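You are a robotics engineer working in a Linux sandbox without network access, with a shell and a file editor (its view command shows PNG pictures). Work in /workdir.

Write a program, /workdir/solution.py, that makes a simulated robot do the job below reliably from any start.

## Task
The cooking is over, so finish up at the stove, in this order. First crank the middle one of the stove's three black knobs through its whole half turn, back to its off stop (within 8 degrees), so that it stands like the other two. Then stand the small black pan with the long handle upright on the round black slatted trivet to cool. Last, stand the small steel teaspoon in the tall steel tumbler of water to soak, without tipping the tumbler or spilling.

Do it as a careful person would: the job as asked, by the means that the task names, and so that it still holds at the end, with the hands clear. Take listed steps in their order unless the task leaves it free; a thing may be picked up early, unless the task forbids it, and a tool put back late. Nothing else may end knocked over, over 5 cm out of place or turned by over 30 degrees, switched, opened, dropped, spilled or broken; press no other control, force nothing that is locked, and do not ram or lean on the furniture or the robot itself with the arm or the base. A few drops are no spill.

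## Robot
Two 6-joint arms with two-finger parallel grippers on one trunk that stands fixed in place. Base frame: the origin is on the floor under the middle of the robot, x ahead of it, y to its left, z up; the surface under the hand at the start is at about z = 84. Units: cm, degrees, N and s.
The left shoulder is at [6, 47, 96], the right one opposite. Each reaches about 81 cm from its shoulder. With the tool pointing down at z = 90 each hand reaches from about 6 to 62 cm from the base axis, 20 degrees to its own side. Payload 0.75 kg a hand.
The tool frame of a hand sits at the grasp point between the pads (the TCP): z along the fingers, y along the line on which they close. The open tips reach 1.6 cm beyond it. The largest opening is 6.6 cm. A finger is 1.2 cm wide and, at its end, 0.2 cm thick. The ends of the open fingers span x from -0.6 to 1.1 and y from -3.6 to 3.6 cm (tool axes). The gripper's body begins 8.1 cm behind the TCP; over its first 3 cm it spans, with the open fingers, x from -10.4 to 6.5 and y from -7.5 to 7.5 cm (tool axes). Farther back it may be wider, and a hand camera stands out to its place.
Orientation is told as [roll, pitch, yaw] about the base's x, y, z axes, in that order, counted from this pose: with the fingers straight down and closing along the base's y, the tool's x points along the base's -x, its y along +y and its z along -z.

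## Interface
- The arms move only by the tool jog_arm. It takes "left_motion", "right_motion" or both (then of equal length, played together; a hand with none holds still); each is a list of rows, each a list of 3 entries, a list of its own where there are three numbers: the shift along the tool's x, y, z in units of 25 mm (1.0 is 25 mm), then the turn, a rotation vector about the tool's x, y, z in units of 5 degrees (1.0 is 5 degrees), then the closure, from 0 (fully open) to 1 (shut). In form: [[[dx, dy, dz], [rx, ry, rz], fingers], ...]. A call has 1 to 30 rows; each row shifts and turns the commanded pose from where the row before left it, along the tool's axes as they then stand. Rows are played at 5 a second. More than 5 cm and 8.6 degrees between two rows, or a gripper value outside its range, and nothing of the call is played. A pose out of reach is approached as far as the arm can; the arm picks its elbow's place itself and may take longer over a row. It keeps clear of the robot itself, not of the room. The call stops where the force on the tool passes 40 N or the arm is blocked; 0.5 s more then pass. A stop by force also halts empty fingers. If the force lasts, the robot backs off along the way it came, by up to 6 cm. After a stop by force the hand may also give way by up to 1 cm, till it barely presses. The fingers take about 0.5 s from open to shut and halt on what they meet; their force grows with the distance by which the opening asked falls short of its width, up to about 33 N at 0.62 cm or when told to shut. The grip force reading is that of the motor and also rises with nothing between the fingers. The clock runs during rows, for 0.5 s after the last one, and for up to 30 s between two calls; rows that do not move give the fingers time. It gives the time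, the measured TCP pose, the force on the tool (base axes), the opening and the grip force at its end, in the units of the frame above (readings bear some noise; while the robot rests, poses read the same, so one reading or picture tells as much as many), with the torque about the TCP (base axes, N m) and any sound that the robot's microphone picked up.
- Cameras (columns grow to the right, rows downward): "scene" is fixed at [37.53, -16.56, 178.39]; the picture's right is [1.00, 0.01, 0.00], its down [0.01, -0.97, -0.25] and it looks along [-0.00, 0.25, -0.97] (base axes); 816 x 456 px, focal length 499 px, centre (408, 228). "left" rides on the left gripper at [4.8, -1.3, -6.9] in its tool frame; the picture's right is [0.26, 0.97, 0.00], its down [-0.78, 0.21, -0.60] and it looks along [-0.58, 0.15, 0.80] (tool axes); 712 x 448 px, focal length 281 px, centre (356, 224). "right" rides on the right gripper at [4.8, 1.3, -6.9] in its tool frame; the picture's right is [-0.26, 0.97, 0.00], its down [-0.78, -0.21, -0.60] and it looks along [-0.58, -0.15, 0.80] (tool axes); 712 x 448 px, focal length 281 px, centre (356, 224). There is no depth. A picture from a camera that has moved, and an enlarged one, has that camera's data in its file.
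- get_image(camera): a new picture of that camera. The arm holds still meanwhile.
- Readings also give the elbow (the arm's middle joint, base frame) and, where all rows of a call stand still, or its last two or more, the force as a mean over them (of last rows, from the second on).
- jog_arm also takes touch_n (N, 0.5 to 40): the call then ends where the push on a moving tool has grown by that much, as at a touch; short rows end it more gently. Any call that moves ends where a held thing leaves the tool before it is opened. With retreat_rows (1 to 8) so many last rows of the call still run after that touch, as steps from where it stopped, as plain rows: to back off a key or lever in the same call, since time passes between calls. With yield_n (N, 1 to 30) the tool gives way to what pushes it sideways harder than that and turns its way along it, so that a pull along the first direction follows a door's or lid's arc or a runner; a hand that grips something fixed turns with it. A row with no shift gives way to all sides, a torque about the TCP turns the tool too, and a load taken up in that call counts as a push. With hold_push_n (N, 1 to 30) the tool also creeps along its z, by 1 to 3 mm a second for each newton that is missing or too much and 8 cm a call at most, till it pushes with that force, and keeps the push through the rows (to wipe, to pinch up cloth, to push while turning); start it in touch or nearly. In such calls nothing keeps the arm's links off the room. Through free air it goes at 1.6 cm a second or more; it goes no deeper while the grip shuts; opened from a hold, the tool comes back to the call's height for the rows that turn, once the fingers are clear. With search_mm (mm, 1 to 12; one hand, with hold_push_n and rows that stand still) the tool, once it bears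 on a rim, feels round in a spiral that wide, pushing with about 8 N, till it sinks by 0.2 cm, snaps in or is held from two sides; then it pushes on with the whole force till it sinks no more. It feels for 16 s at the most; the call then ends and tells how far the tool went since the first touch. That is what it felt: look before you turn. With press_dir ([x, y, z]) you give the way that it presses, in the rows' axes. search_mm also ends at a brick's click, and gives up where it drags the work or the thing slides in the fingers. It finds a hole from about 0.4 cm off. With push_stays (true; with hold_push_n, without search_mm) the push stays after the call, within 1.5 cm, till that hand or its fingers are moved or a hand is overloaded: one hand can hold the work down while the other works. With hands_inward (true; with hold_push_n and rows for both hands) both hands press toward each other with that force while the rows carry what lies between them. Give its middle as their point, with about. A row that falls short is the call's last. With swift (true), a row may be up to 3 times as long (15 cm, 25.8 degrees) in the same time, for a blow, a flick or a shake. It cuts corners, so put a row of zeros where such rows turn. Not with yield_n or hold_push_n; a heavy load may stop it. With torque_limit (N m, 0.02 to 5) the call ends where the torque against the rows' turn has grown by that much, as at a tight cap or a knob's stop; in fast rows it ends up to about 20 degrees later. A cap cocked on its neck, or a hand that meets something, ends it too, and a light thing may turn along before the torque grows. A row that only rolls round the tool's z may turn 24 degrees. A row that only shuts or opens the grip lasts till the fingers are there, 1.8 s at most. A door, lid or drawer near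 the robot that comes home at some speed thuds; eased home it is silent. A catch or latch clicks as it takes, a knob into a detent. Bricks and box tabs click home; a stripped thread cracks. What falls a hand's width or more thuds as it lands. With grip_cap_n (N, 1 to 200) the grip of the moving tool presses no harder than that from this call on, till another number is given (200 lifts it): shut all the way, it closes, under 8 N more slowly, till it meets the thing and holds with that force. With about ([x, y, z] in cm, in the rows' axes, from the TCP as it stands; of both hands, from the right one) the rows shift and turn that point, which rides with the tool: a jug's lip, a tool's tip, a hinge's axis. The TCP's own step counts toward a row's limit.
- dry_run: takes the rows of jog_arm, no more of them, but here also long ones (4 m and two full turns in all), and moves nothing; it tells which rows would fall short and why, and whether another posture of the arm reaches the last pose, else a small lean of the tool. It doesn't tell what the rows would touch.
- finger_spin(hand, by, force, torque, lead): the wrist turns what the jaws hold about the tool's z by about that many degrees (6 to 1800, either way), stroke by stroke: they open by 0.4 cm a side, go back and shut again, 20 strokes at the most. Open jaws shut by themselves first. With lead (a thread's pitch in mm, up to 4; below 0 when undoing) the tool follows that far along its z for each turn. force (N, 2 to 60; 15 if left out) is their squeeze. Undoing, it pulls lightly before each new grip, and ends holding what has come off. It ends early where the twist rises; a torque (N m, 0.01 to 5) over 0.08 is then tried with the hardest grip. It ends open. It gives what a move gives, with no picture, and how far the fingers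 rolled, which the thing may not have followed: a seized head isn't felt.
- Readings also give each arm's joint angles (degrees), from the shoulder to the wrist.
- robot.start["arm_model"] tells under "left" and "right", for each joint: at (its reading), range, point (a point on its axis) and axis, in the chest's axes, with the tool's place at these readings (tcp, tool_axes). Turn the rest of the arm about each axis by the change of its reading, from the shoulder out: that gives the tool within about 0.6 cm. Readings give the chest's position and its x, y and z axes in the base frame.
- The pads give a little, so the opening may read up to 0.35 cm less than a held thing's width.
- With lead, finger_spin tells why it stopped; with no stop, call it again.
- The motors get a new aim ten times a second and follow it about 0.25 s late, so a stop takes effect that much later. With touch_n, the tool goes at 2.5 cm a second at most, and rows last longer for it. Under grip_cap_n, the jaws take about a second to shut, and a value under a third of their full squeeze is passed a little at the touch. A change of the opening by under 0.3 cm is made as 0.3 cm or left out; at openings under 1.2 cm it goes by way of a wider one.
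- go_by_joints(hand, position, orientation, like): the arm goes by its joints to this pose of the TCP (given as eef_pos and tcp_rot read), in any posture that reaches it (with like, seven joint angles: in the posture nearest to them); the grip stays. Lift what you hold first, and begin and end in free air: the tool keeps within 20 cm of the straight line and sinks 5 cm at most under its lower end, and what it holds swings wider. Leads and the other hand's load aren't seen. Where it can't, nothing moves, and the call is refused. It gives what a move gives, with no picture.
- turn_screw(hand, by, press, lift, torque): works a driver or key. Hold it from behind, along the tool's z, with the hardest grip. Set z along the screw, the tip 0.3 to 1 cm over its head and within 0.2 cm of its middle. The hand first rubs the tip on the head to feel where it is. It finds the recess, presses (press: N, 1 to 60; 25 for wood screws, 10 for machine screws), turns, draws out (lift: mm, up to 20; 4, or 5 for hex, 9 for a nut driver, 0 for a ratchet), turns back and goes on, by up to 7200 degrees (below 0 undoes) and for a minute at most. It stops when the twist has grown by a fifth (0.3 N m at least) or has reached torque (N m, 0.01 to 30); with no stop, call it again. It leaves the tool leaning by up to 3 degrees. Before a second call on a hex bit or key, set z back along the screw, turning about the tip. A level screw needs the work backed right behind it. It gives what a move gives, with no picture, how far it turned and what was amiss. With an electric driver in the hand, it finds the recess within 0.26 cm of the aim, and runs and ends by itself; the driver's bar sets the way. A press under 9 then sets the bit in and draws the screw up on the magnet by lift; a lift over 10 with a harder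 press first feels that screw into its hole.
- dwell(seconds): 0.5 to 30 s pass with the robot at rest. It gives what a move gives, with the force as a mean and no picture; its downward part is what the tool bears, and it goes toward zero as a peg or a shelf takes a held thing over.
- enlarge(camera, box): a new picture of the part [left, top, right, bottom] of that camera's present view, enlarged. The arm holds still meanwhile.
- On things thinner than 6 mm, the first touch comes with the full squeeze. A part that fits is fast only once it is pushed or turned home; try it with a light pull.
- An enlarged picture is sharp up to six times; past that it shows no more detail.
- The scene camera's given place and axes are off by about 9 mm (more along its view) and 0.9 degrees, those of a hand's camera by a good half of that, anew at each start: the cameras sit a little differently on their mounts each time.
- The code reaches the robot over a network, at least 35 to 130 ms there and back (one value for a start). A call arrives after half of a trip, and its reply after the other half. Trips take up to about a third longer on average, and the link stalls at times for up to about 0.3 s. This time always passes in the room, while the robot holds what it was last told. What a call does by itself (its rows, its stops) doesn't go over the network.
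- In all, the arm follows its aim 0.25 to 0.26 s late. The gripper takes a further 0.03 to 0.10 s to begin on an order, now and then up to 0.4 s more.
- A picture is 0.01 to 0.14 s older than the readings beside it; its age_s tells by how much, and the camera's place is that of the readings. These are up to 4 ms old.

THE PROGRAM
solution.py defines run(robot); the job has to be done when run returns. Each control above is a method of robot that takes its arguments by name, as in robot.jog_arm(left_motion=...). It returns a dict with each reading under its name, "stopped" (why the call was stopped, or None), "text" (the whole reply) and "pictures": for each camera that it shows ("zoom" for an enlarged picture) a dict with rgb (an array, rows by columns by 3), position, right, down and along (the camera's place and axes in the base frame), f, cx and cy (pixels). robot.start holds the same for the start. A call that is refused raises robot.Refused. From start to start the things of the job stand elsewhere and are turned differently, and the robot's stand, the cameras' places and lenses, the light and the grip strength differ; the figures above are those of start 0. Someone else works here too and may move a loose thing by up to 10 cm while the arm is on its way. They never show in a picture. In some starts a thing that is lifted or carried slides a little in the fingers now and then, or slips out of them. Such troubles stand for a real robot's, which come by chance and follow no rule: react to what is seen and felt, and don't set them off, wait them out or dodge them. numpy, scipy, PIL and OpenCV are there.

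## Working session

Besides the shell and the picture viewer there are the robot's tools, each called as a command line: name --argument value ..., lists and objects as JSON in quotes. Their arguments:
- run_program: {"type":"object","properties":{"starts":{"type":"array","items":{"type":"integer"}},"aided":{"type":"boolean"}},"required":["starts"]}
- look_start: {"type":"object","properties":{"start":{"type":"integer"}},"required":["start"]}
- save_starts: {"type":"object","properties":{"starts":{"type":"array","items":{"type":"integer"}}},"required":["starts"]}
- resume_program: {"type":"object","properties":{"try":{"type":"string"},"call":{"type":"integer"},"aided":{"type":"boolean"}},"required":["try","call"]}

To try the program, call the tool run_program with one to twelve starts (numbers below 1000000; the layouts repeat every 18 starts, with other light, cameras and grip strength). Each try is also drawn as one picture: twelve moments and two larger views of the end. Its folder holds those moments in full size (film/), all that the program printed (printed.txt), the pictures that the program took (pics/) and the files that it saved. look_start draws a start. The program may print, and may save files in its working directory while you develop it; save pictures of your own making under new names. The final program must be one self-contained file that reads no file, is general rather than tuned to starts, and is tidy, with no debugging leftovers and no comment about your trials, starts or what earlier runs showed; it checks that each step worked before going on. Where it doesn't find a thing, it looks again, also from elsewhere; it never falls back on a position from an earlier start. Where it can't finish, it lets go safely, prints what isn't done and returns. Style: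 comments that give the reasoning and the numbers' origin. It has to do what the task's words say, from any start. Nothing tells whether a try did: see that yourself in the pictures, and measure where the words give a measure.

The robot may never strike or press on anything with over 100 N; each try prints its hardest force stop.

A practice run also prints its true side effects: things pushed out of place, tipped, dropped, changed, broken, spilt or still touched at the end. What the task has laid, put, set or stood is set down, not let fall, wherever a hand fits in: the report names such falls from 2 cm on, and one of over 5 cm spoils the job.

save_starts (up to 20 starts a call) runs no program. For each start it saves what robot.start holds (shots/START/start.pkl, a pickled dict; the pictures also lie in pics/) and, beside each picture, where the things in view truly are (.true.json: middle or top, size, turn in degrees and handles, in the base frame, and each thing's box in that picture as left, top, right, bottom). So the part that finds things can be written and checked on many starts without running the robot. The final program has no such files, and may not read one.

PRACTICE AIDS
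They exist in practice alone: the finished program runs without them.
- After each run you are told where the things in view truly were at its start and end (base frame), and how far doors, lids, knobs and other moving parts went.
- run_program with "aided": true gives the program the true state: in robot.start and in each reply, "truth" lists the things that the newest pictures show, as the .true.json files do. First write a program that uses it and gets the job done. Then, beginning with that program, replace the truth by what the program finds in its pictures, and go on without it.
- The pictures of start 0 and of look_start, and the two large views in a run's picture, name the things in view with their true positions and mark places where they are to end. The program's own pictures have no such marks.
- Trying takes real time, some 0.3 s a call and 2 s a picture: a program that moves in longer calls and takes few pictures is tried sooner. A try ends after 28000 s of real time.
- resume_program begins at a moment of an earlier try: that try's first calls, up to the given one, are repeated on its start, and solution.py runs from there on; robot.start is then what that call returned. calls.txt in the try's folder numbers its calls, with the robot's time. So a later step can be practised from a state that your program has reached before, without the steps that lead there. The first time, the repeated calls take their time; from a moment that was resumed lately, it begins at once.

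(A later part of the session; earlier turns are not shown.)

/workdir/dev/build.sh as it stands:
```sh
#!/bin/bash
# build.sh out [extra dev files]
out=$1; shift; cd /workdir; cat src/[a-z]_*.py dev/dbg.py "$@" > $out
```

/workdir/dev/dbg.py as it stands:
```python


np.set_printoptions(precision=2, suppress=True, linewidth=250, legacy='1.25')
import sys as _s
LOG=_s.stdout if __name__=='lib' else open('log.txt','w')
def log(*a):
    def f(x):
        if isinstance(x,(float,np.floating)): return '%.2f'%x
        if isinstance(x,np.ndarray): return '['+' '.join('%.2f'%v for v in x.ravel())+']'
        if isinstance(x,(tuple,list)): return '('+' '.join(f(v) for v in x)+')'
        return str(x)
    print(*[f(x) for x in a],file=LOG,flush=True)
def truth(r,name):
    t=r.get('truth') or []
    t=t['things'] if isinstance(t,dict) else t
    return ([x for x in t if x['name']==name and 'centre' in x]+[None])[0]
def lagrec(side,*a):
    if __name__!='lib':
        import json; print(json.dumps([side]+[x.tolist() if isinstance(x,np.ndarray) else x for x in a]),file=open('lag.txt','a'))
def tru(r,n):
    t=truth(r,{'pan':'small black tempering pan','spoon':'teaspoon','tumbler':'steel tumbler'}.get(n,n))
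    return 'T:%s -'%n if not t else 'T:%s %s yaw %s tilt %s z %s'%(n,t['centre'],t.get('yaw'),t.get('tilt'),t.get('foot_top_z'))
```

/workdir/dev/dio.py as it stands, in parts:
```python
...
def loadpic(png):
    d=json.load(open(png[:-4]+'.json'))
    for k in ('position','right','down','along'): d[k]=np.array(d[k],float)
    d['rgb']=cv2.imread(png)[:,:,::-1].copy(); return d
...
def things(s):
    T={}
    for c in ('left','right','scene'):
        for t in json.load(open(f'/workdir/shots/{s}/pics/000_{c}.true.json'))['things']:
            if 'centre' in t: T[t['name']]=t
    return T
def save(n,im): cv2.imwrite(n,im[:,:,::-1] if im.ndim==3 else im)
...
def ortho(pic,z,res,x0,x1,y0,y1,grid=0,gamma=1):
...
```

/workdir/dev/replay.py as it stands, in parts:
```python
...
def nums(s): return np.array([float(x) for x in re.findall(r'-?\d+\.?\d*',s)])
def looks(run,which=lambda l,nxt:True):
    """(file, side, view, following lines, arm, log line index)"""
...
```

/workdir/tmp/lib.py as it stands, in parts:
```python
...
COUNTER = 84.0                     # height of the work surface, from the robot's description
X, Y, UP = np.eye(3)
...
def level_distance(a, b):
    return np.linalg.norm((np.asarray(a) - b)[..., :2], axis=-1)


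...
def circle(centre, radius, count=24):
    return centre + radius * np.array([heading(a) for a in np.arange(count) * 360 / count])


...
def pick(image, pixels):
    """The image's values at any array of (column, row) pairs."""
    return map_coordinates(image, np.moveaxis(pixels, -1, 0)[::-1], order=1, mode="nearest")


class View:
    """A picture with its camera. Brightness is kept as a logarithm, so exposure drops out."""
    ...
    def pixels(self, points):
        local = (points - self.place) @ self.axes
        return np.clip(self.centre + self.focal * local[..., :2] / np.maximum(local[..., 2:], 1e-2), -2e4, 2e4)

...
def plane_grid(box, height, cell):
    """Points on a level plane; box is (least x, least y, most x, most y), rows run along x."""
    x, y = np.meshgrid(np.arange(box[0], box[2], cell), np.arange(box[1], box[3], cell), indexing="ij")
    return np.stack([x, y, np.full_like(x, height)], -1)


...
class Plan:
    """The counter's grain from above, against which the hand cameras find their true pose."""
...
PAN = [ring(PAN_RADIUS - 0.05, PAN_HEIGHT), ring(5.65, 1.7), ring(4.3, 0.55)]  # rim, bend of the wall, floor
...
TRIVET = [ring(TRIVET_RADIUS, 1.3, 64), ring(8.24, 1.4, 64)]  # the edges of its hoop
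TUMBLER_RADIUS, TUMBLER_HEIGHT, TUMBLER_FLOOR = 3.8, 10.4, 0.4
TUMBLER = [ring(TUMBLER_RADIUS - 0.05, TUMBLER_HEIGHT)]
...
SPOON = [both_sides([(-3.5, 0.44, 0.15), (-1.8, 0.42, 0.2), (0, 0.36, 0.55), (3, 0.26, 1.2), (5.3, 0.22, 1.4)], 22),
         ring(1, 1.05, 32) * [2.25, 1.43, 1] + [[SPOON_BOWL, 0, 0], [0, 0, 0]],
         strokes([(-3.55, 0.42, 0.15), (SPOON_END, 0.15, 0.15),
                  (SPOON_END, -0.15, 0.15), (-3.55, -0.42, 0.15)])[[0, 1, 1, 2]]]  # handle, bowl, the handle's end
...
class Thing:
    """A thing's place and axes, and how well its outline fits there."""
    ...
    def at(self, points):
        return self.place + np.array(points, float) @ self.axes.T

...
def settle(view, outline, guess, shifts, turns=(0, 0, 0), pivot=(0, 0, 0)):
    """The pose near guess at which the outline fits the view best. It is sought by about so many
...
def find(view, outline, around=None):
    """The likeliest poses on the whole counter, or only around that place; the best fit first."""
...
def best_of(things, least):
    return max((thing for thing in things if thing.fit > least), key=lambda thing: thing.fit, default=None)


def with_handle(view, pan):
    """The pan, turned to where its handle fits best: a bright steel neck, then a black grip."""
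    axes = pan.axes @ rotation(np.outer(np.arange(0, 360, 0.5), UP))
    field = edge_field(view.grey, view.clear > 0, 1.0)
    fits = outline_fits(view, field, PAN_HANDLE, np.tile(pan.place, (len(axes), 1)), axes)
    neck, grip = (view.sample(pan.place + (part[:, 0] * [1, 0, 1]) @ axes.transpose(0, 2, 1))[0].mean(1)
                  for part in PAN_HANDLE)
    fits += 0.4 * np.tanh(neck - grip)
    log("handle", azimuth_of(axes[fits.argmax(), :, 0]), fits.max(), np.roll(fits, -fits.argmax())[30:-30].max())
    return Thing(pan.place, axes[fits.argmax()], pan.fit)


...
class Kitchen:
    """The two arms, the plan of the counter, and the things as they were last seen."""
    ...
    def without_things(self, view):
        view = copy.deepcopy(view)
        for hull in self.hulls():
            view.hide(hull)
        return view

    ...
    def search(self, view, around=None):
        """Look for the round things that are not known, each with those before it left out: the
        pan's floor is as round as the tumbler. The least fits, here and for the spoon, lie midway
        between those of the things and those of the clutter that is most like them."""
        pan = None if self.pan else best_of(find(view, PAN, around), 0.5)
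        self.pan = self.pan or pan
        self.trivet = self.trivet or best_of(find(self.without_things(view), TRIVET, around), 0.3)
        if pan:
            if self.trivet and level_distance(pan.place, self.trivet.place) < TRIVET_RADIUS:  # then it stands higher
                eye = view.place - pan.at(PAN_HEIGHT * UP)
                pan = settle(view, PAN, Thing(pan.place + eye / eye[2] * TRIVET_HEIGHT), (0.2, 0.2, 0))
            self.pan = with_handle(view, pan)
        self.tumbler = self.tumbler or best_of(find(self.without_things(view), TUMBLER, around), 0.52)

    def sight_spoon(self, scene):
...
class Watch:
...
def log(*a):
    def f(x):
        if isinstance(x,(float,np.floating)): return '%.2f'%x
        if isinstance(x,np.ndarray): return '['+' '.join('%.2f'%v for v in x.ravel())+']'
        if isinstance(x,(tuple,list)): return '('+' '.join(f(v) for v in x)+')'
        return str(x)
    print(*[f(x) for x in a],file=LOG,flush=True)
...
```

```bash
cd /workdir && cat > tmp/la.py <<'E'
"""look-alikes in saved starts (plain picture doubled)"""
import sys; sys.path[:0]=['dev','tmp']
from replay import *
import pickle
lib.LOG=open('/dev/null','w')
def doubled(s):
    p=dio.loadpic(f'shots/{s}/pics/000_scene.png')
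    return View({**p,'rgb':cv2.resize(p['rgb'],None,fx=2,fy=2,interpolation=cv2.INTER_CUBIC),'f':2*p['f'],'cx':2*p['cx'],'cy':2*p['cy']})
def tint(view,t):
    pts=t.at(np.vstack([circle(TUMBLER_HEIGHT*UP,r) for r in (1,1.8,2.6)]))
    c=np.log(view.rgb+8); c=c[...,0]-c[...,2]
    return np.median(pick(c,view.pixels(pts)))-np.median(pick(c,view.pixels(plane_grid(Plan.BOX,COUNTER,2))))
if __name__=='__main__':
  for s in sys.argv[1:]:
    v=doubled(s); T=dio.things(s); K=Kitchen.__new__(Kitchen); K.pan=K.trivet=K.tumbler=None
    tp=np.array(T['small black tempering pan']['centre'])+[0,5.9,0]; out={}
    for name,o,true in (('pan',PAN,tp),('trivet',TRIVET,T['trivet']['centre']),('tumbler',TUMBLER,T['steel tumbler']['centre']),('spoon',SPOON,np.array(T['teaspoon']['centre'])+[0,3.2,0])):
        w=K.without_things(v); c=find(w,o); true=np.array(true)
        good=[t for t in c if level_distance(t.place,true)<5]; bad=[t for t in c if level_distance(t.place,true)>7]
        out[name]=[(t.place[:2]-true[:2],t.fit,tint(v,t)) for t in good[:1]],[(t.place[:2],t.fit,tint(v,t)) for t in bad]
        if name!='spoon' and good: setattr(K,name,with_handle(v,good[0]) if name=='pan' else good[0])
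    out['cam']=v.place
    pickle.dump(out,open(f'tmp/la/{s}.pkl','wb'))
E
mkdir -p tmp/la; export OMP_NUM_THREADS=1; time (python3 tmp/la.py $(seq 200 229) & python3 tmp/la.py $(seq 230 259); wait); cat > tmp/la2.py <<'E'
import pickle,glob,numpy as np
np.set_printoptions(precision=2,suppress=True,linewidth=200)
D={f[7:-4]:pickle.load(open(f,'rb')) for f in sorted(glob.glob('tmp/la/*.pkl'))}
C=np.array([d['cam'] for d in D.values()]); print('cam',C.min(0),C.max(0))
for n in('pan','trivet','tumbler','spoon'):
    g=np.array([d[n][0][0][1] if d[n][0] else 0 for d in D.values()]); print(n,'true',np.sort(g)[:8],np.median(g), [s for s,x in zip(D,g) if x<np.sort(g)[4]])
    b=sorted([(d[n][1][0][1],s,d[n][1][0][0].round(),d[n][1][0][2]) for s,d in D.items() if d[n][1]],key=lambda x:-x[0])
    print('  false',*['%s:%.2f%s t%.2f'%(s,f,p,t) for f,s,p,t in b[:(16 if n=='tumbler' else 6)]])
    if n=='tumbler': print('  tints',np.sort([d[n][0][0][2] for d in D.values() if d[n][0]])[[0,1,2,-4,-3,-2,-1]])
E
python3 tmp/la2.py
```

```text
cam [ 21.83 -29.72 175.38] [ 79.64  26.51 216.48]
pan true [0.48 0.59 0.63 0.63 0.65 0.66 0.66 0.66] 0.7094426420818096 ['218', '223', '239', '246']
  false 225:0.40[ 67. -44.] t0.10 218:0.39[ 45. -16.] t-0.08 251:0.37[ 63. -44.] t0.12 213:0.34[ 64. -43.] t0.10 230:0.33[ 68. -39.] t0.10 240:0.33[39. 26.] t-0.08
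trivet true [0.37 0.4  0.41 0.42 0.43 0.45 0.46 0.46] 0.6023461030111787 ['201', '213', '218', '237']
  false 214:0.30[62. -9.] t0.01 223:0.27[ 41. -12.] t-0.00 254:0.26[ 69. -40.] t0.10 240:0.26[53. 40.] t-0.02 253:0.25[ 66. -42.] t0.08 233:0.25[55. 38.] t0.00
tumbler true [0.51 0.51 0.56 0.56 0.6  0.62 0.63 0.64] 0.7603635045253665 ['203', '239', '253', '254']
  false 227:0.86[56. 55.] t0.79 210:0.84[57. 55.] t0.78 249:0.50[66. -9.] t0.02 213:0.48[31. 33.] t-0.06 229:0.45[32. 28.] t-0.07 206:0.43[28. 18.] t-0.07 234:0.40[ 29. -14.] t-0.07 245:0.40[ 64. -11.] t0.02 258:0.40[57. 53.] t0.07 226:0.39[ 26. -12.] t-0.04 237:0.39[30. 35.] t-0.04 242:0.37[37. 10.] t-0.02 214:0.37[66. -7.] t0.01 241:0.37[ 35. -16.] t0.04 233:0.37[33. 38.] t-0.05 244:0.37[29. 23.] t-0.08
  tints [-0.05 -0.04 -0.04 -0.01 -0.01 -0.01 -0.  ]
spoon true [0.   0.58 0.58 0.59 0.63 0.7  0.7  0.72] 0.7907758444596076 ['210', '211', '226', '228']
  false 233:0.61[56. 47.] t-0.08 240:0.61[56. 49.] t-0.10 259:0.60[57. 47.] t-0.14 223:0.59[54. 48.] t-0.14 227:0.59[55. 45.] t-0.16 249:0.59[56. 49.] t-0.15
real	2m45.832s
user	5m11.109s
sys	0m13.504s
```

```bash
cd /workdir && cat > tmp/la3.py <<'E'
import sys; sys.path[:0]=['dev','tmp']
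import dio,cv2,numpy as np,pickle
ims=[]
for s in sys.argv[1:]:
    p=dio.loadpic(f'shots/{s}/pics/000_scene.png'); d=pickle.load(open(f'tmp/la/{s}.pkl','rb'))
    im=dio.ortho(p,85,0.16,26,68,-28,24).copy()
    cv2.putText(im,s+' '+' '.join('%.2f'%(d[n][0][0][1] if d[n][0] else 0) for n in('pan','trivet','tumbler','spoon')),(2,12),0,.45,(255,255,0),1); ims.append(im)
dio.save('tmp/m.png',np.vstack([np.hstack(ims[i:i+4]) for i in range(0,len(ims),4)]))
E
python3 tmp/la3.py 218 203 239 253 210 211 226 228
```

```text
(no output)
```

View /workdir/tmp/m.png

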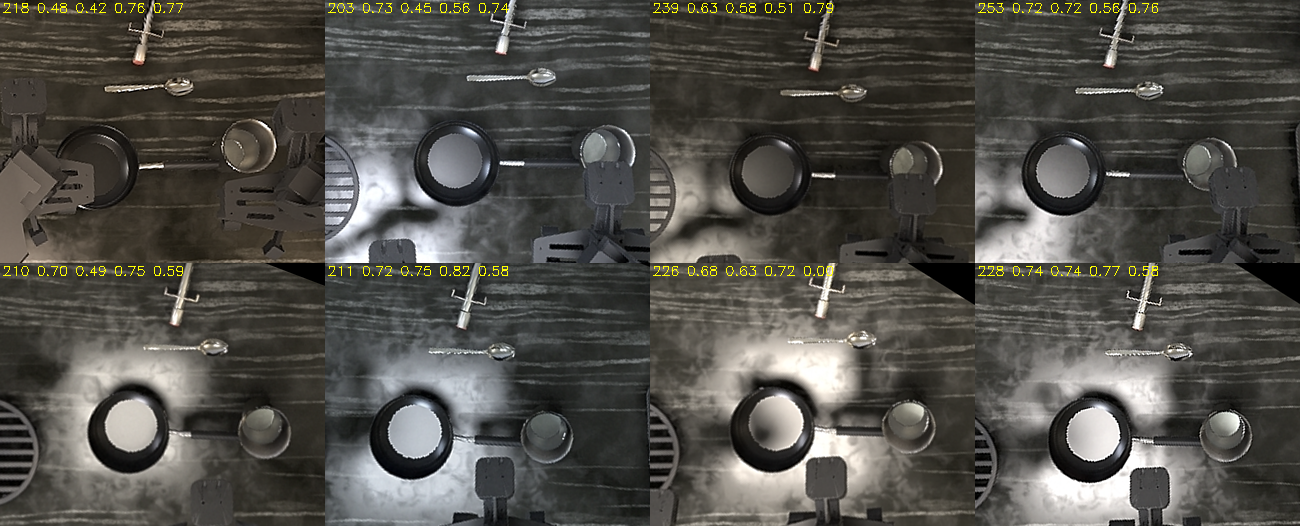

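```bash
cd /workdir && python3 - <<'E'
p='src/f_things.py'; s=open(p).read()
s=s.replace('''def with_handle(view, pan):''','''def colourless(view, tumbler):
    """Steel and water are as grey as the counter round them. A steel bowl may have the same rim,
    but the food in it is redder: nuts by 0.3 to 0.8 in the logarithm of red over blue."""
    redness = np.log(view.rgb[..., 0] + 8) - np.log(view.rgb[..., 2] + 8)
    inside, outside = (np.median(pick(redness, view.pixels(tumbler.at(circle(height * UP, radius)))))
                       for height, radius in ((TUMBLER_HEIGHT, 2), (0, 9)))
    log("find tint", tumbler.place[:2], inside - outside)
    return inside - outside < 0.15


def with_handle(view, pan):''')
open(p,'w').write(s)
p='src/g_kitchen.py'; s=open(p).read()
s=s.replace('''        self.tumbler = self.tumbler or best_of(find(self.without_things(view), TUMBLER, around), 0.52)
''','''        if not self.tumbler:
            rims = find(self.without_things(view), TUMBLER, around)
            self.tumbler = best_of([rim for rim in rims if colourless(view, rim)], 0.52)
''')
open(p,'w').write(s)
E
dev/build.sh tmp/lib.py; cat > tmp/ti.py <<'E'
import sys; sys.path[:0]=['dev','tmp']
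from la import *
V=[]
lib.log=lambda *a: V.append(a[2])
out={}
for s in range(200,260):
    v=doubled(s); d=pickle.load(open(f'tmp/la/{s}.pkl','rb')); T=dio.things(s); c=np.array(T['steel tumbler']['centre'])
    lib.colourless(v,Thing([*(c[:2]+d['tumbler'][0][0][0]),84])); out.setdefault('tumbler',[]).append(V[-1])
    for k in range(3):
        b=np.array([56.5,63.5+9.5*k,88])+[c[0]-44,c[1]+17,0]; e=v.place-b; b=b+e/e[2]*6.4; px=v.pixels(b)
        if 20<px[0]<1600 and 20<px[1]<890: lib.colourless(v,Thing([*b[:2],84])); out.setdefault(k,[]).append(V[-1])
for k in out: print(k,len(out[k]),np.sort(out[k])[[0,1,2,len(out[k])//2,-3,-2,-1]])
E
python3 tmp/ti.py
```

```text
tumbler 60 [-0.07 -0.07 -0.07 -0.04 -0.01 -0.01 -0.  ]
0 52 [0.1  0.27 0.51 0.77 0.95 0.97 1.07]
1 42 [0.08 0.09 0.1  0.29 0.42 0.46 0.47]
2 24 [0.11 0.11 0.13 0.33 0.91 0.91 0.99]
```

```bash
cd /workdir && cat > tmp/ti2.py <<'E'
import sys; sys.path[:0]=['dev','tmp']
from replay import *
V=[]
lib.log=lambda *a: V.append(a[2]) if a[0]=='find tint' else None
for run in ['028_start26','028_start31','029_start34','029_start38','029_start41']:
    run='runs/'+run; L=open(run+'/log.txt').read(); n=nums(re.search(r'tumbler \(\[([^]]*)\]',L)[1]); t=Thing(n); o=[]
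    for f,h,v,ls,A,i in looks(run):
        px=v.pixels(t.at(10.4*UP))
        if 40<px[0]<670 and 40<px[1]<400 and level_distance(v.place,t.place)<31:
            s=settle(v,TUMBLER,t,(.4,.4,0))
            if s.fit>.52: lib.colourless(v,s); o.append(V[-1])
    print(run,np.array(o))
E
python3 tmp/ti2.py
```

```text
runs/028_start26 [0.09 0.06]
runs/028_start31 [0.04 0.03]
runs/029_start34 [-0.02 -0.06 -0.08 -0.08]
runs/029_start38 [-0.02 -0.12 -0.11 -0.12]
runs/029_start41 [-0.04 -0.1  -0.1  -0.1 ]
```

```bash
cd /workdir && dev/build.sh solution.py
```

```text
(no output)
```

run_program --starts '[102,111,226,210,211,228,112]' --aided true

```text
start 102: the program ran to its end; ended at 305 s after 176 calls; force stops 0; side effects: none; picture: runs/034_start102/film.png
truly, at the start (base frame, cm): middle gas knob middle [72.7, 12.4, 88.9], turned to 180.0 degrees (shut 0.0, open 180.0); small black tempering pan middle [42.0, -1.7, 87.3], turned -90.0 degrees; trivet top [38.0, 28.0, 85.8], turned -90.0 degrees; teaspoon middle [55.0, -5.0, 84.7], turned -90.0 degrees; trivet middle [38.0, 28.0, 84.9], turned -90.0 degrees; steel tumbler middle [44.0, -17.0, 89.2], turned -90.0 degrees; left gas knob middle [72.7, 23.3, 88.9], turned to -0.0 degrees (shut 0.0, open 180.0); lighter plunger middle [60.1, -3.6, 85.0], slid to -0.0 (shut 0.0, open 1.4); kitchen scale middle [40.0, -42.0, 84.9], turned -86.0 degrees; pot tongs handle middle [66.0, 40.9, 85.3], turned to -6.0 degrees (shut -6.0, open 35.0); steel pot tongs middle [63.6, 42.2, 85.6], turned 151.0 degrees; kitchen scale tare button middle [31.8, -48.1, 85.9], slid to -0.0 (shut 0.0, open 0.2)
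truly, at the end (base frame, cm): middle gas knob middle [72.7, 12.4, 88.9], turned to -0.0 degrees (shut 0.0, open 180.0); small black tempering pan middle [42.0, 28.4, 89.1], turned 1.0 degrees; trivet top [38.0, 28.0, 85.8], turned -90.0 degrees; teaspoon middle [45.8, -17.1, 91.0], turned 176.0 degrees; tumbler top [44.1, -17.0, 84.4], turned -90.0 degrees; trivet middle [38.0, 28.0, 84.9], turned -90.0 degrees; steel tumbler middle [44.1, -17.0, 89.2], turned -90.0 degrees; kitchen scale tare button middle [31.8, -48.1, 85.9], slid to -0.0 (shut 0.0, open 0.2); kitchen scale middle [40.0, -42.0, 84.9], turned -86.0 degrees
truly, parts that move: middle gas knob turns from 0 (shut) to 180 (open) degrees: 180 at the start, -0 to 180 on the way, -0 at the end; left gas knob turns from 0 (shut) to 180 (open) degrees: -0 at the start, -0 to -0 on the way, -0 at the end; lighter plunger slides from 0 (shut) to 14 (open) mm: -0 at the start, -0 to -0 on the way, -0 at the end; pot tongs handle turns from -6 (shut) to 35 (open) degrees: -6 at the start, -6 to -6 on the way, -6 at the end; kitchen scale tare button slides from 0 (shut) to 2 (open) mm: -0 at the start, -0 to -0 on the way, -0 at the end; right gas knob turns from 0 (shut) to 180 (open) degrees: -0 at the start, -0 to -0 on the way, -0 at the end; left cupboard door turns from 0 (shut) to 108 (open) degrees: 0 at the start, 0 to 0 on the way, 0 at the end
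All done.

start 111: the program ran to its end; ended at 314 s after 190 calls; force stops 0; side effects: none; picture: runs/034_start111/film.png
truly, at the start (base frame, cm): middle gas knob middle [72.7, 12.4, 88.9], turned to 180.0 degrees (shut 0.0, open 180.0); small black tempering pan middle [42.0, -1.7, 87.3], turned -90.0 degrees; trivet top [38.0, 28.0, 85.8], turned -90.0 degrees; teaspoon middle [55.0, -5.0, 84.7], turned -90.0 degrees; tumbler top [44.0, -17.0, 84.4], turned -90.0 degrees; trivet middle [38.0, 28.0, 84.9], turned -90.0 degrees; steel tumbler middle [44.0, -17.0, 89.2], turned -90.0 degrees; lighter plunger middle [60.1, -3.6, 85.0], slid to -0.0 (shut 0.0, open 1.4); kitchen scale middle [40.0, -42.0, 84.9], turned -86.0 degrees; kitchen scale tare button middle [31.8, -48.1, 85.9], slid to -0.0 (shut 0.0, open 0.2); left gas knob middle [72.7, 23.3, 88.9], turned to -0.0 degrees (shut 0.0, open 180.0)
truly, at the end (base frame, cm): middle gas knob middle [72.7, 12.4, 88.9], turned to -0.0 degrees (shut 0.0, open 180.0); small black tempering pan middle [42.8, 29.5, 89.1], turned 9.0 degrees; trivet top [38.0, 28.0, 85.8], turned -90.0 degrees; teaspoon middle [45.7, -16.8, 91.0], turned 178.0 degrees; tumbler top [44.0, -17.0, 84.4], turned -90.0 degrees; trivet middle [38.0, 28.0, 84.9], turned -90.0 degrees; steel tumbler middle [44.0, -17.0, 89.2], turned -90.0 degrees; kitchen scale tare button middle [31.8, -48.1, 85.9], slid to -0.0 (shut 0.0, open 0.2); kitchen scale middle [40.0, -42.0, 84.9], turned -86.0 degrees
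truly, parts that move: middle gas knob turns from 0 (shut) to 180 (open) degrees: 180 at the start, -0 to 180 on the way, -0 at the end; lighter plunger slides from 0 (shut) to 14 (open) mm: -0 at the start, -0 to -0 on the way, -0 at the end; kitchen scale tare button slides from 0 (shut) to 2 (open) mm: -0 at the start, -0 to -0 on the way, -0 at the end; left gas knob turns from 0 (shut) to 180 (open) degrees: -0 at the start, -0 to -0 on the way, -0 at the end; pot tongs handle turns from -6 (shut) to 35 (open) degrees: -6 at the start, -6 to -6 on the way, -6 at the end; right gas knob turns from 0 (shut) to 180 (open) degrees: -0 at the start, -0 to -0 on the way, -0 at the end
All done.

start 226: the program ran to its end; ended at 315 s after 212 calls; force stops 0; side effects: none; picture: runs/034_start226/film.png
truly, at the start (base frame, cm): middle gas knob middle [72.7, 12.4, 88.9], turned to 180.0 degrees (shut 0.0, open 180.0); small black tempering pan middle [42.0, -1.8, 87.3], turned -90.0 degrees; trivet top [38.0, 28.0, 85.8], turned -90.0 degrees; teaspoon middle [55.0, -5.0, 84.7], turned -90.0 degrees; tumbler top [44.0, -17.0, 84.4], turned -90.0 degrees; steel tumbler middle [44.0, -17.0, 89.2], turned -90.0 degrees; trivet middle [38.0, 28.0, 84.9], turned -90.0 degrees; lighter plunger middle [60.1, -3.6, 85.0], slid to -0.0 (shut 0.0, open 1.4); steel gas lighter middle [68.0, -5.5, 84.9], turned 166.0 degrees; kitchen scale middle [40.0, -42.0, 84.9], turned -86.0 degrees; right gas knob middle [72.7, 1.2, 88.9], turned to -0.0 degrees (shut 0.0, open 180.0); left gas knob middle [72.7, 23.3, 88.9], turned to -0.0 degrees (shut 0.0, open 180.0); kitchen scale tare button middle [31.8, -48.1, 85.9], slid to -0.0 (shut 0.0, open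 0.2); tall steel besan tin lid middle [65.0, -40.0, 96.5], turned -90.0 degrees
truly, at the end (base frame, cm): middle gas knob middle [72.7, 12.4, 88.9], turned to 0.0 degrees (shut 0.0, open 180.0); small black tempering pan middle [41.9, 27.8, 89.1], turned -2.0 degrees; trivet top [38.0, 28.0, 85.8], turned -90.0 degrees; teaspoon middle [46.2, -17.4, 91.2], turned 173.0 degrees; tumbler top [44.0, -17.0, 84.4], turned -90.0 degrees; trivet middle [38.0, 28.0, 84.9], turned -90.0 degrees; steel tumbler middle [44.0, -17.0, 89.2], turned -90.0 degrees; kitchen scale tare button middle [31.8, -48.1, 85.9], slid to -0.0 (shut 0.0, open 0.2); kitchen scale middle [40.0, -42.0, 84.9], turned -86.0 degrees
truly, parts that move: middle gas knob turns from 0 (shut) to 180 (open) degrees: 180 at the start, -0 to 180 on the way, 0 at the end; lighter plunger slides from 0 (shut) to 14 (open) mm: -0 at the start, -0 to -0 on the way, -0 at the end; right gas knob turns from 0 (shut) to 180 (open) degrees: -0 at the start, -0 to -0 on the way, -0 at the end; left gas knob turns from 0 (shut) to 180 (open) degrees: -0 at the start, -0 to -0 on the way, -0 at the end; kitchen scale tare button slides from 0 (shut) to 2 (open) mm: -0 at the start, -0 to -0 on the way, -0 at the end; pot tongs handle turns from -6 (shut) to 35 (open) degrees: -6 at the start, -6 to -6 on the way, -6 at the end
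All done.

start 210: the program ran to its end; ended at 295 s after 176 calls; force stops 0; side effects: none; picture: runs/034_start210/film.png
truly, at the start (base frame, cm): middle gas knob middle [72.7, 12.4, 88.9], turned to 180.0 degrees (shut 0.0, open 180.0); small black tempering pan middle [42.0, -1.7, 87.3], turned -90.0 degrees; trivet top [38.0, 28.0, 85.8], turned -90.0 degrees; teaspoon middle [55.0, -5.0, 84.7], turned -90.0 degrees; trivet middle [38.0, 28.0, 84.9], turned -90.0 degrees; steel tumbler middle [44.0, -17.0, 89.2], turned -90.0 degrees; pot tongs handle middle [66.0, 40.9, 85.3], turned to -6.0 degrees (shut -6.0, open 35.0); lighter plunger middle [60.1, -3.6, 85.0], slid to -0.0 (shut 0.0, open 1.4); steel pot tongs middle [63.6, 42.2, 85.6], turned 151.0 degrees; left gas knob middle [72.7, 23.3, 88.9], turned to -0.0 degrees (shut 0.0, open 180.0); steel gas lighter middle [68.0, -5.5, 84.9], turned 166.0 degrees; kitchen scale middle [40.0, -42.0, 84.9], turned -86.0 degrees; wooden spoon middle [83.3, 32.2, 102.8], turned -116.0 degrees; steel almond bowl middle [56.5, 63.5, 86.0], turned -90.0 degrees; right gas knob middle [72.7, 1.2, 88.9], turned to -0.0 degrees (shut 0.0, open 180.0); kitchen scale tare button middle [31.8, -48.1, 85.9], slid to -0.0 (shut 0.0, open 0.2)
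truly, at the end (base frame, cm): middle gas knob middle [72.7, 12.4, 88.9], turned to -0.0 degrees (shut 0.0, open 180.0); small black tempering pan middle [42.3, 28.0, 89.1], turned 4.0 degrees; trivet top [38.0, 28.0, 85.8], turned -90.0 degrees; teaspoon middle [45.8, -17.0, 91.0], turned -178.0 degrees; tumbler top [44.0, -17.0, 84.4], turned -90.0 degrees; trivet middle [38.0, 28.0, 84.9], turned -90.0 degrees; steel tumbler middle [44.0, -17.0, 89.2], turned -90.0 degrees; kitchen scale tare button middle [31.8, -48.1, 85.9], slid to -0.0 (shut 0.0, open 0.2); kitchen scale middle [40.0, -42.0, 84.9], turned -86.0 degrees
truly, parts that move: middle gas knob turns from 0 (shut) to 180 (open) degrees: 180 at the start, -0 to 180 on the way, -0 at the end; pot tongs handle turns from -6 (shut) to 35 (open) degrees: -6 at the start, -6 to -6 on the way, -6 at the end; lighter plunger slides from 0 (shut) to 14 (open) mm: -0 at the start, -0 to -0 on the way, -0 at the end; left gas knob turns from 0 (shut) to 180 (open) degrees: -0 at the start, -0 to -0 on the way, -0 at the end; right gas knob turns from 0 (shut) to 180 (open) degrees: -0 at the start, -0 to -0 on the way, -0 at the end; kitchen scale tare button slides from 0 (shut) to 2 (open) mm: -0 at the start, -0 to -0 on the way, -0 at the end
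All done.

start 211: the program ran to its end; ended at 323 s after 196 calls; force stops 0; side effects: none; picture: runs/034_start211/film.png
truly, at the start (base frame, cm): middle gas knob middle [72.7, 17.4, 88.9], turned to 180.0 degrees (shut 0.0, open 180.0); small black tempering pan middle [42.0, 3.2, 87.3], turned -90.0 degrees; trivet top [38.0, 33.0, 85.8], turned -90.0 degrees; teaspoon middle [55.0, 0.0, 84.7], turned -90.0 degrees; steel tumbler middle [44.0, -12.0, 89.2], turned -90.0 degrees; trivet middle [38.0, 33.0, 84.9], turned -90.0 degrees; lighter plunger middle [60.1, 1.4, 85.0], slid to -0.0 (shut 0.0, open 1.4); kitchen scale middle [40.0, -37.0, 84.9], turned -86.0 degrees; steel gas lighter middle [68.0, -0.5, 84.9], turned 166.0 degrees; kitchen scale tare button middle [31.8, -43.1, 85.9], slid to -0.0 (shut 0.0, open 0.2); right gas knob middle [72.7, 6.2, 88.9], turned to -0.0 degrees (shut 0.0, open 180.0); tall steel besan tin lid middle [65.0, -35.0, 96.5], turned -90.0 degrees; tall steel besan tin middle [65.0, -35.0, 90.5], turned -90.0 degrees
truly, at the end (base frame, cm): middle gas knob middle [72.7, 17.4, 88.9], turned to 2.0 degrees (shut 0.0, open 180.0); small black tempering pan middle [42.1, 32.9, 89.1], turned 0.0 degrees; trivet top [38.0, 33.0, 85.8], turned -90.0 degrees; teaspoon middle [46.0, -12.4, 91.1], turned -175.0 degrees; tumbler top [44.0, -12.0, 84.4], turned -90.0 degrees; trivet middle [38.0, 33.0, 84.9], turned -90.0 degrees; steel tumbler middle [44.0, -12.0, 89.2], turned -90.0 degrees; kitchen scale tare button middle [31.8, -43.1, 85.9], slid to -0.0 (shut 0.0, open 0.2); kitchen scale middle [40.0, -37.0, 84.9], turned -86.0 degrees
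truly, parts that move: middle gas knob turns from 0 (shut) to 180 (open) degrees: 180 at the start, 2 to 180 on the way, 2 at the end; lighter plunger slides from 0 (shut) to 14 (open) mm: -0 at the start, -0 to -0 on the way, -0 at the end; kitchen scale tare button slides from 0 (shut) to 2 (open) mm: -0 at the start, -0 to -0 on the way, -0 at the end; right gas knob turns from 0 (shut) to 180 (open) degrees: -0 at the start, -0 to -0 on the way, -0 at the end; left gas knob turns from 0 (shut) to 180 (open) degrees: -0 at the start, -0 to -0 on the way, -0 at the end; pot tongs handle turns from -6 (shut) to 35 (open) degrees: -6 at the start, -6 to -6 on the way, -6 at the end
All done.

start 228: the program ran to its end; ended at 300 s after 176 calls; force stops 0; side effects: none; picture: runs/034_start228/film.png
truly, at the start (base frame, cm): middle gas knob middle [72.7, 12.4, 88.9], turned to 180.0 degrees (shut 0.0, open 180.0); small black tempering pan middle [42.0, -1.7, 87.3], turned -90.0 degrees; trivet top [38.0, 28.0, 85.8], turned -90.0 degrees; teaspoon middle [55.0, -5.0, 84.7], turned -90.0 degrees; tumbler top [44.0, -17.0, 84.4], turned -90.0 degrees; steel tumbler middle [44.0, -17.0, 89.2], turned -90.0 degrees; trivet middle [38.0, 28.0, 84.9], turned -90.0 degrees; lighter plunger middle [60.1, -3.6, 85.0], slid to -0.0 (shut 0.0, open 1.4); steel gas lighter middle [68.0, -5.5, 84.9], turned 166.0 degrees; kitchen scale middle [40.0, -42.0, 84.9], turned -86.0 degrees; right gas knob middle [72.7, 1.2, 88.9], turned to -0.0 degrees (shut 0.0, open 180.0); kitchen scale tare button middle [31.8, -48.1, 85.9], slid to -0.0 (shut 0.0, open 0.2)
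truly, at the end (base frame, cm): middle gas knob middle [72.7, 12.4, 88.9], turned to -0.0 degrees (shut 0.0, open 180.0); small black tempering pan middle [42.0, 28.0, 89.1], turned 1.0 degrees; trivet top [38.0, 28.0, 85.8], turned -90.0 degrees; teaspoon middle [45.8, -17.4, 91.0], turned 176.0 degrees; tumbler top [44.0, -17.0, 84.4], turned -90.0 degrees; trivet middle [38.0, 28.0, 84.9], turned -90.0 degrees; steel tumbler middle [44.0, -17.0, 89.2], turned -90.0 degrees; kitchen scale tare button middle [31.8, -48.1, 85.9], slid to -0.0 (shut 0.0, open 0.2); kitchen scale middle [40.0, -42.0, 84.9], turned -86.0 degrees
truly, parts that move: middle gas knob turns from 0 (shut) to 180 (open) degrees: 180 at the start, -0 to 180 on the way, -0 at the end; lighter plunger slides from 0 (shut) to 14 (open) mm: -0 at the start, -0 to -0 on the way, -0 at the end; right gas knob turns from 0 (shut) to 180 (open) degrees: -0 at the start, -0 to -0 on the way, -0 at the end; kitchen scale tare button slides from 0 (shut) to 2 (open) mm: -0 at the start, -0 to -0 on the way, -0 at the end; left gas knob turns from 0 (shut) to 180 (open) degrees: -0 at the start, -0 to -0 on the way, -0 at the end; pot tongs handle turns from -6 (shut) to 35 (open) degrees: -6 at the start, -6 to -6 on the way, -6 at the end
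All done.

start 112: the program ran to its end; ended at 380 s after 234 calls; force stops 0; side effects: none; picture: runs/034_start112/film.png
truly, at the start (base frame, cm): middle gas knob middle [72.7, 12.4, 88.9], turned to 180.0 degrees (shut 0.0, open 180.0); small black tempering pan middle [42.0, -1.8, 87.3], turned -90.0 degrees; trivet top [38.0, 28.0, 85.8], turned -90.0 degrees; teaspoon middle [55.0, -5.0, 84.7], turned -90.0 degrees; tumbler top [44.0, -17.0, 84.4], turned -90.0 degrees; trivet middle [38.0, 28.0, 84.9], turned -90.0 degrees; steel tumbler middle [44.0, -17.0, 89.2], turned -90.0 degrees; lighter plunger middle [60.1, -3.6, 85.0], slid to -0.0 (shut 0.0, open 1.4)
truly, at the end (base frame, cm): middle gas knob middle [72.7, 12.4, 88.9], turned to 0.2 degrees (shut 0.0, open 180.0); small black tempering pan middle [42.0, 28.3, 89.1], turned 2.0 degrees; trivet top [38.0, 28.0, 85.8], turned -90.0 degrees; teaspoon middle [45.5, -16.5, 90.9], turned 178.0 degrees; tumbler top [44.0, -17.0, 84.4], turned -90.0 degrees; trivet middle [38.0, 28.0, 84.9], turned -90.0 degrees; steel tumbler middle [44.0, -17.0, 89.2], turned -90.0 degrees; kitchen scale tare button middle [31.8, -48.1, 85.9], slid to -0.0 (shut 0.0, open 0.2); kitchen scale middle [40.0, -42.0, 84.9], turned -86.0 degrees
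truly, parts that move: middle gas knob turns from 0 (shut) to 180 (open) degrees: 180 at the start, -0 to 180 on the way, 0.2 at the end; lighter plunger slides from 0 (shut) to 14 (open) mm: -0 at the start, -0 to -0 on the way, -0 at the end; kitchen scale tare button slides from 0 (shut) to 2 (open) mm: -0 at the start, -0 to -0 on the way, -0 at the end; left gas knob turns from 0 (shut) to 180 (open) degrees: -0 at the start, -0 to -0 on the way, -0 at the end; right gas knob turns from 0 (shut) to 180 (open) degrees: -0 at the start, -0 to -0 on the way, -0 at the end; pot tongs handle turns from -6 (shut) to 35 (open) degrees: -6 at the start, -6 to -6 on the way, -6 at the end
All done.
```

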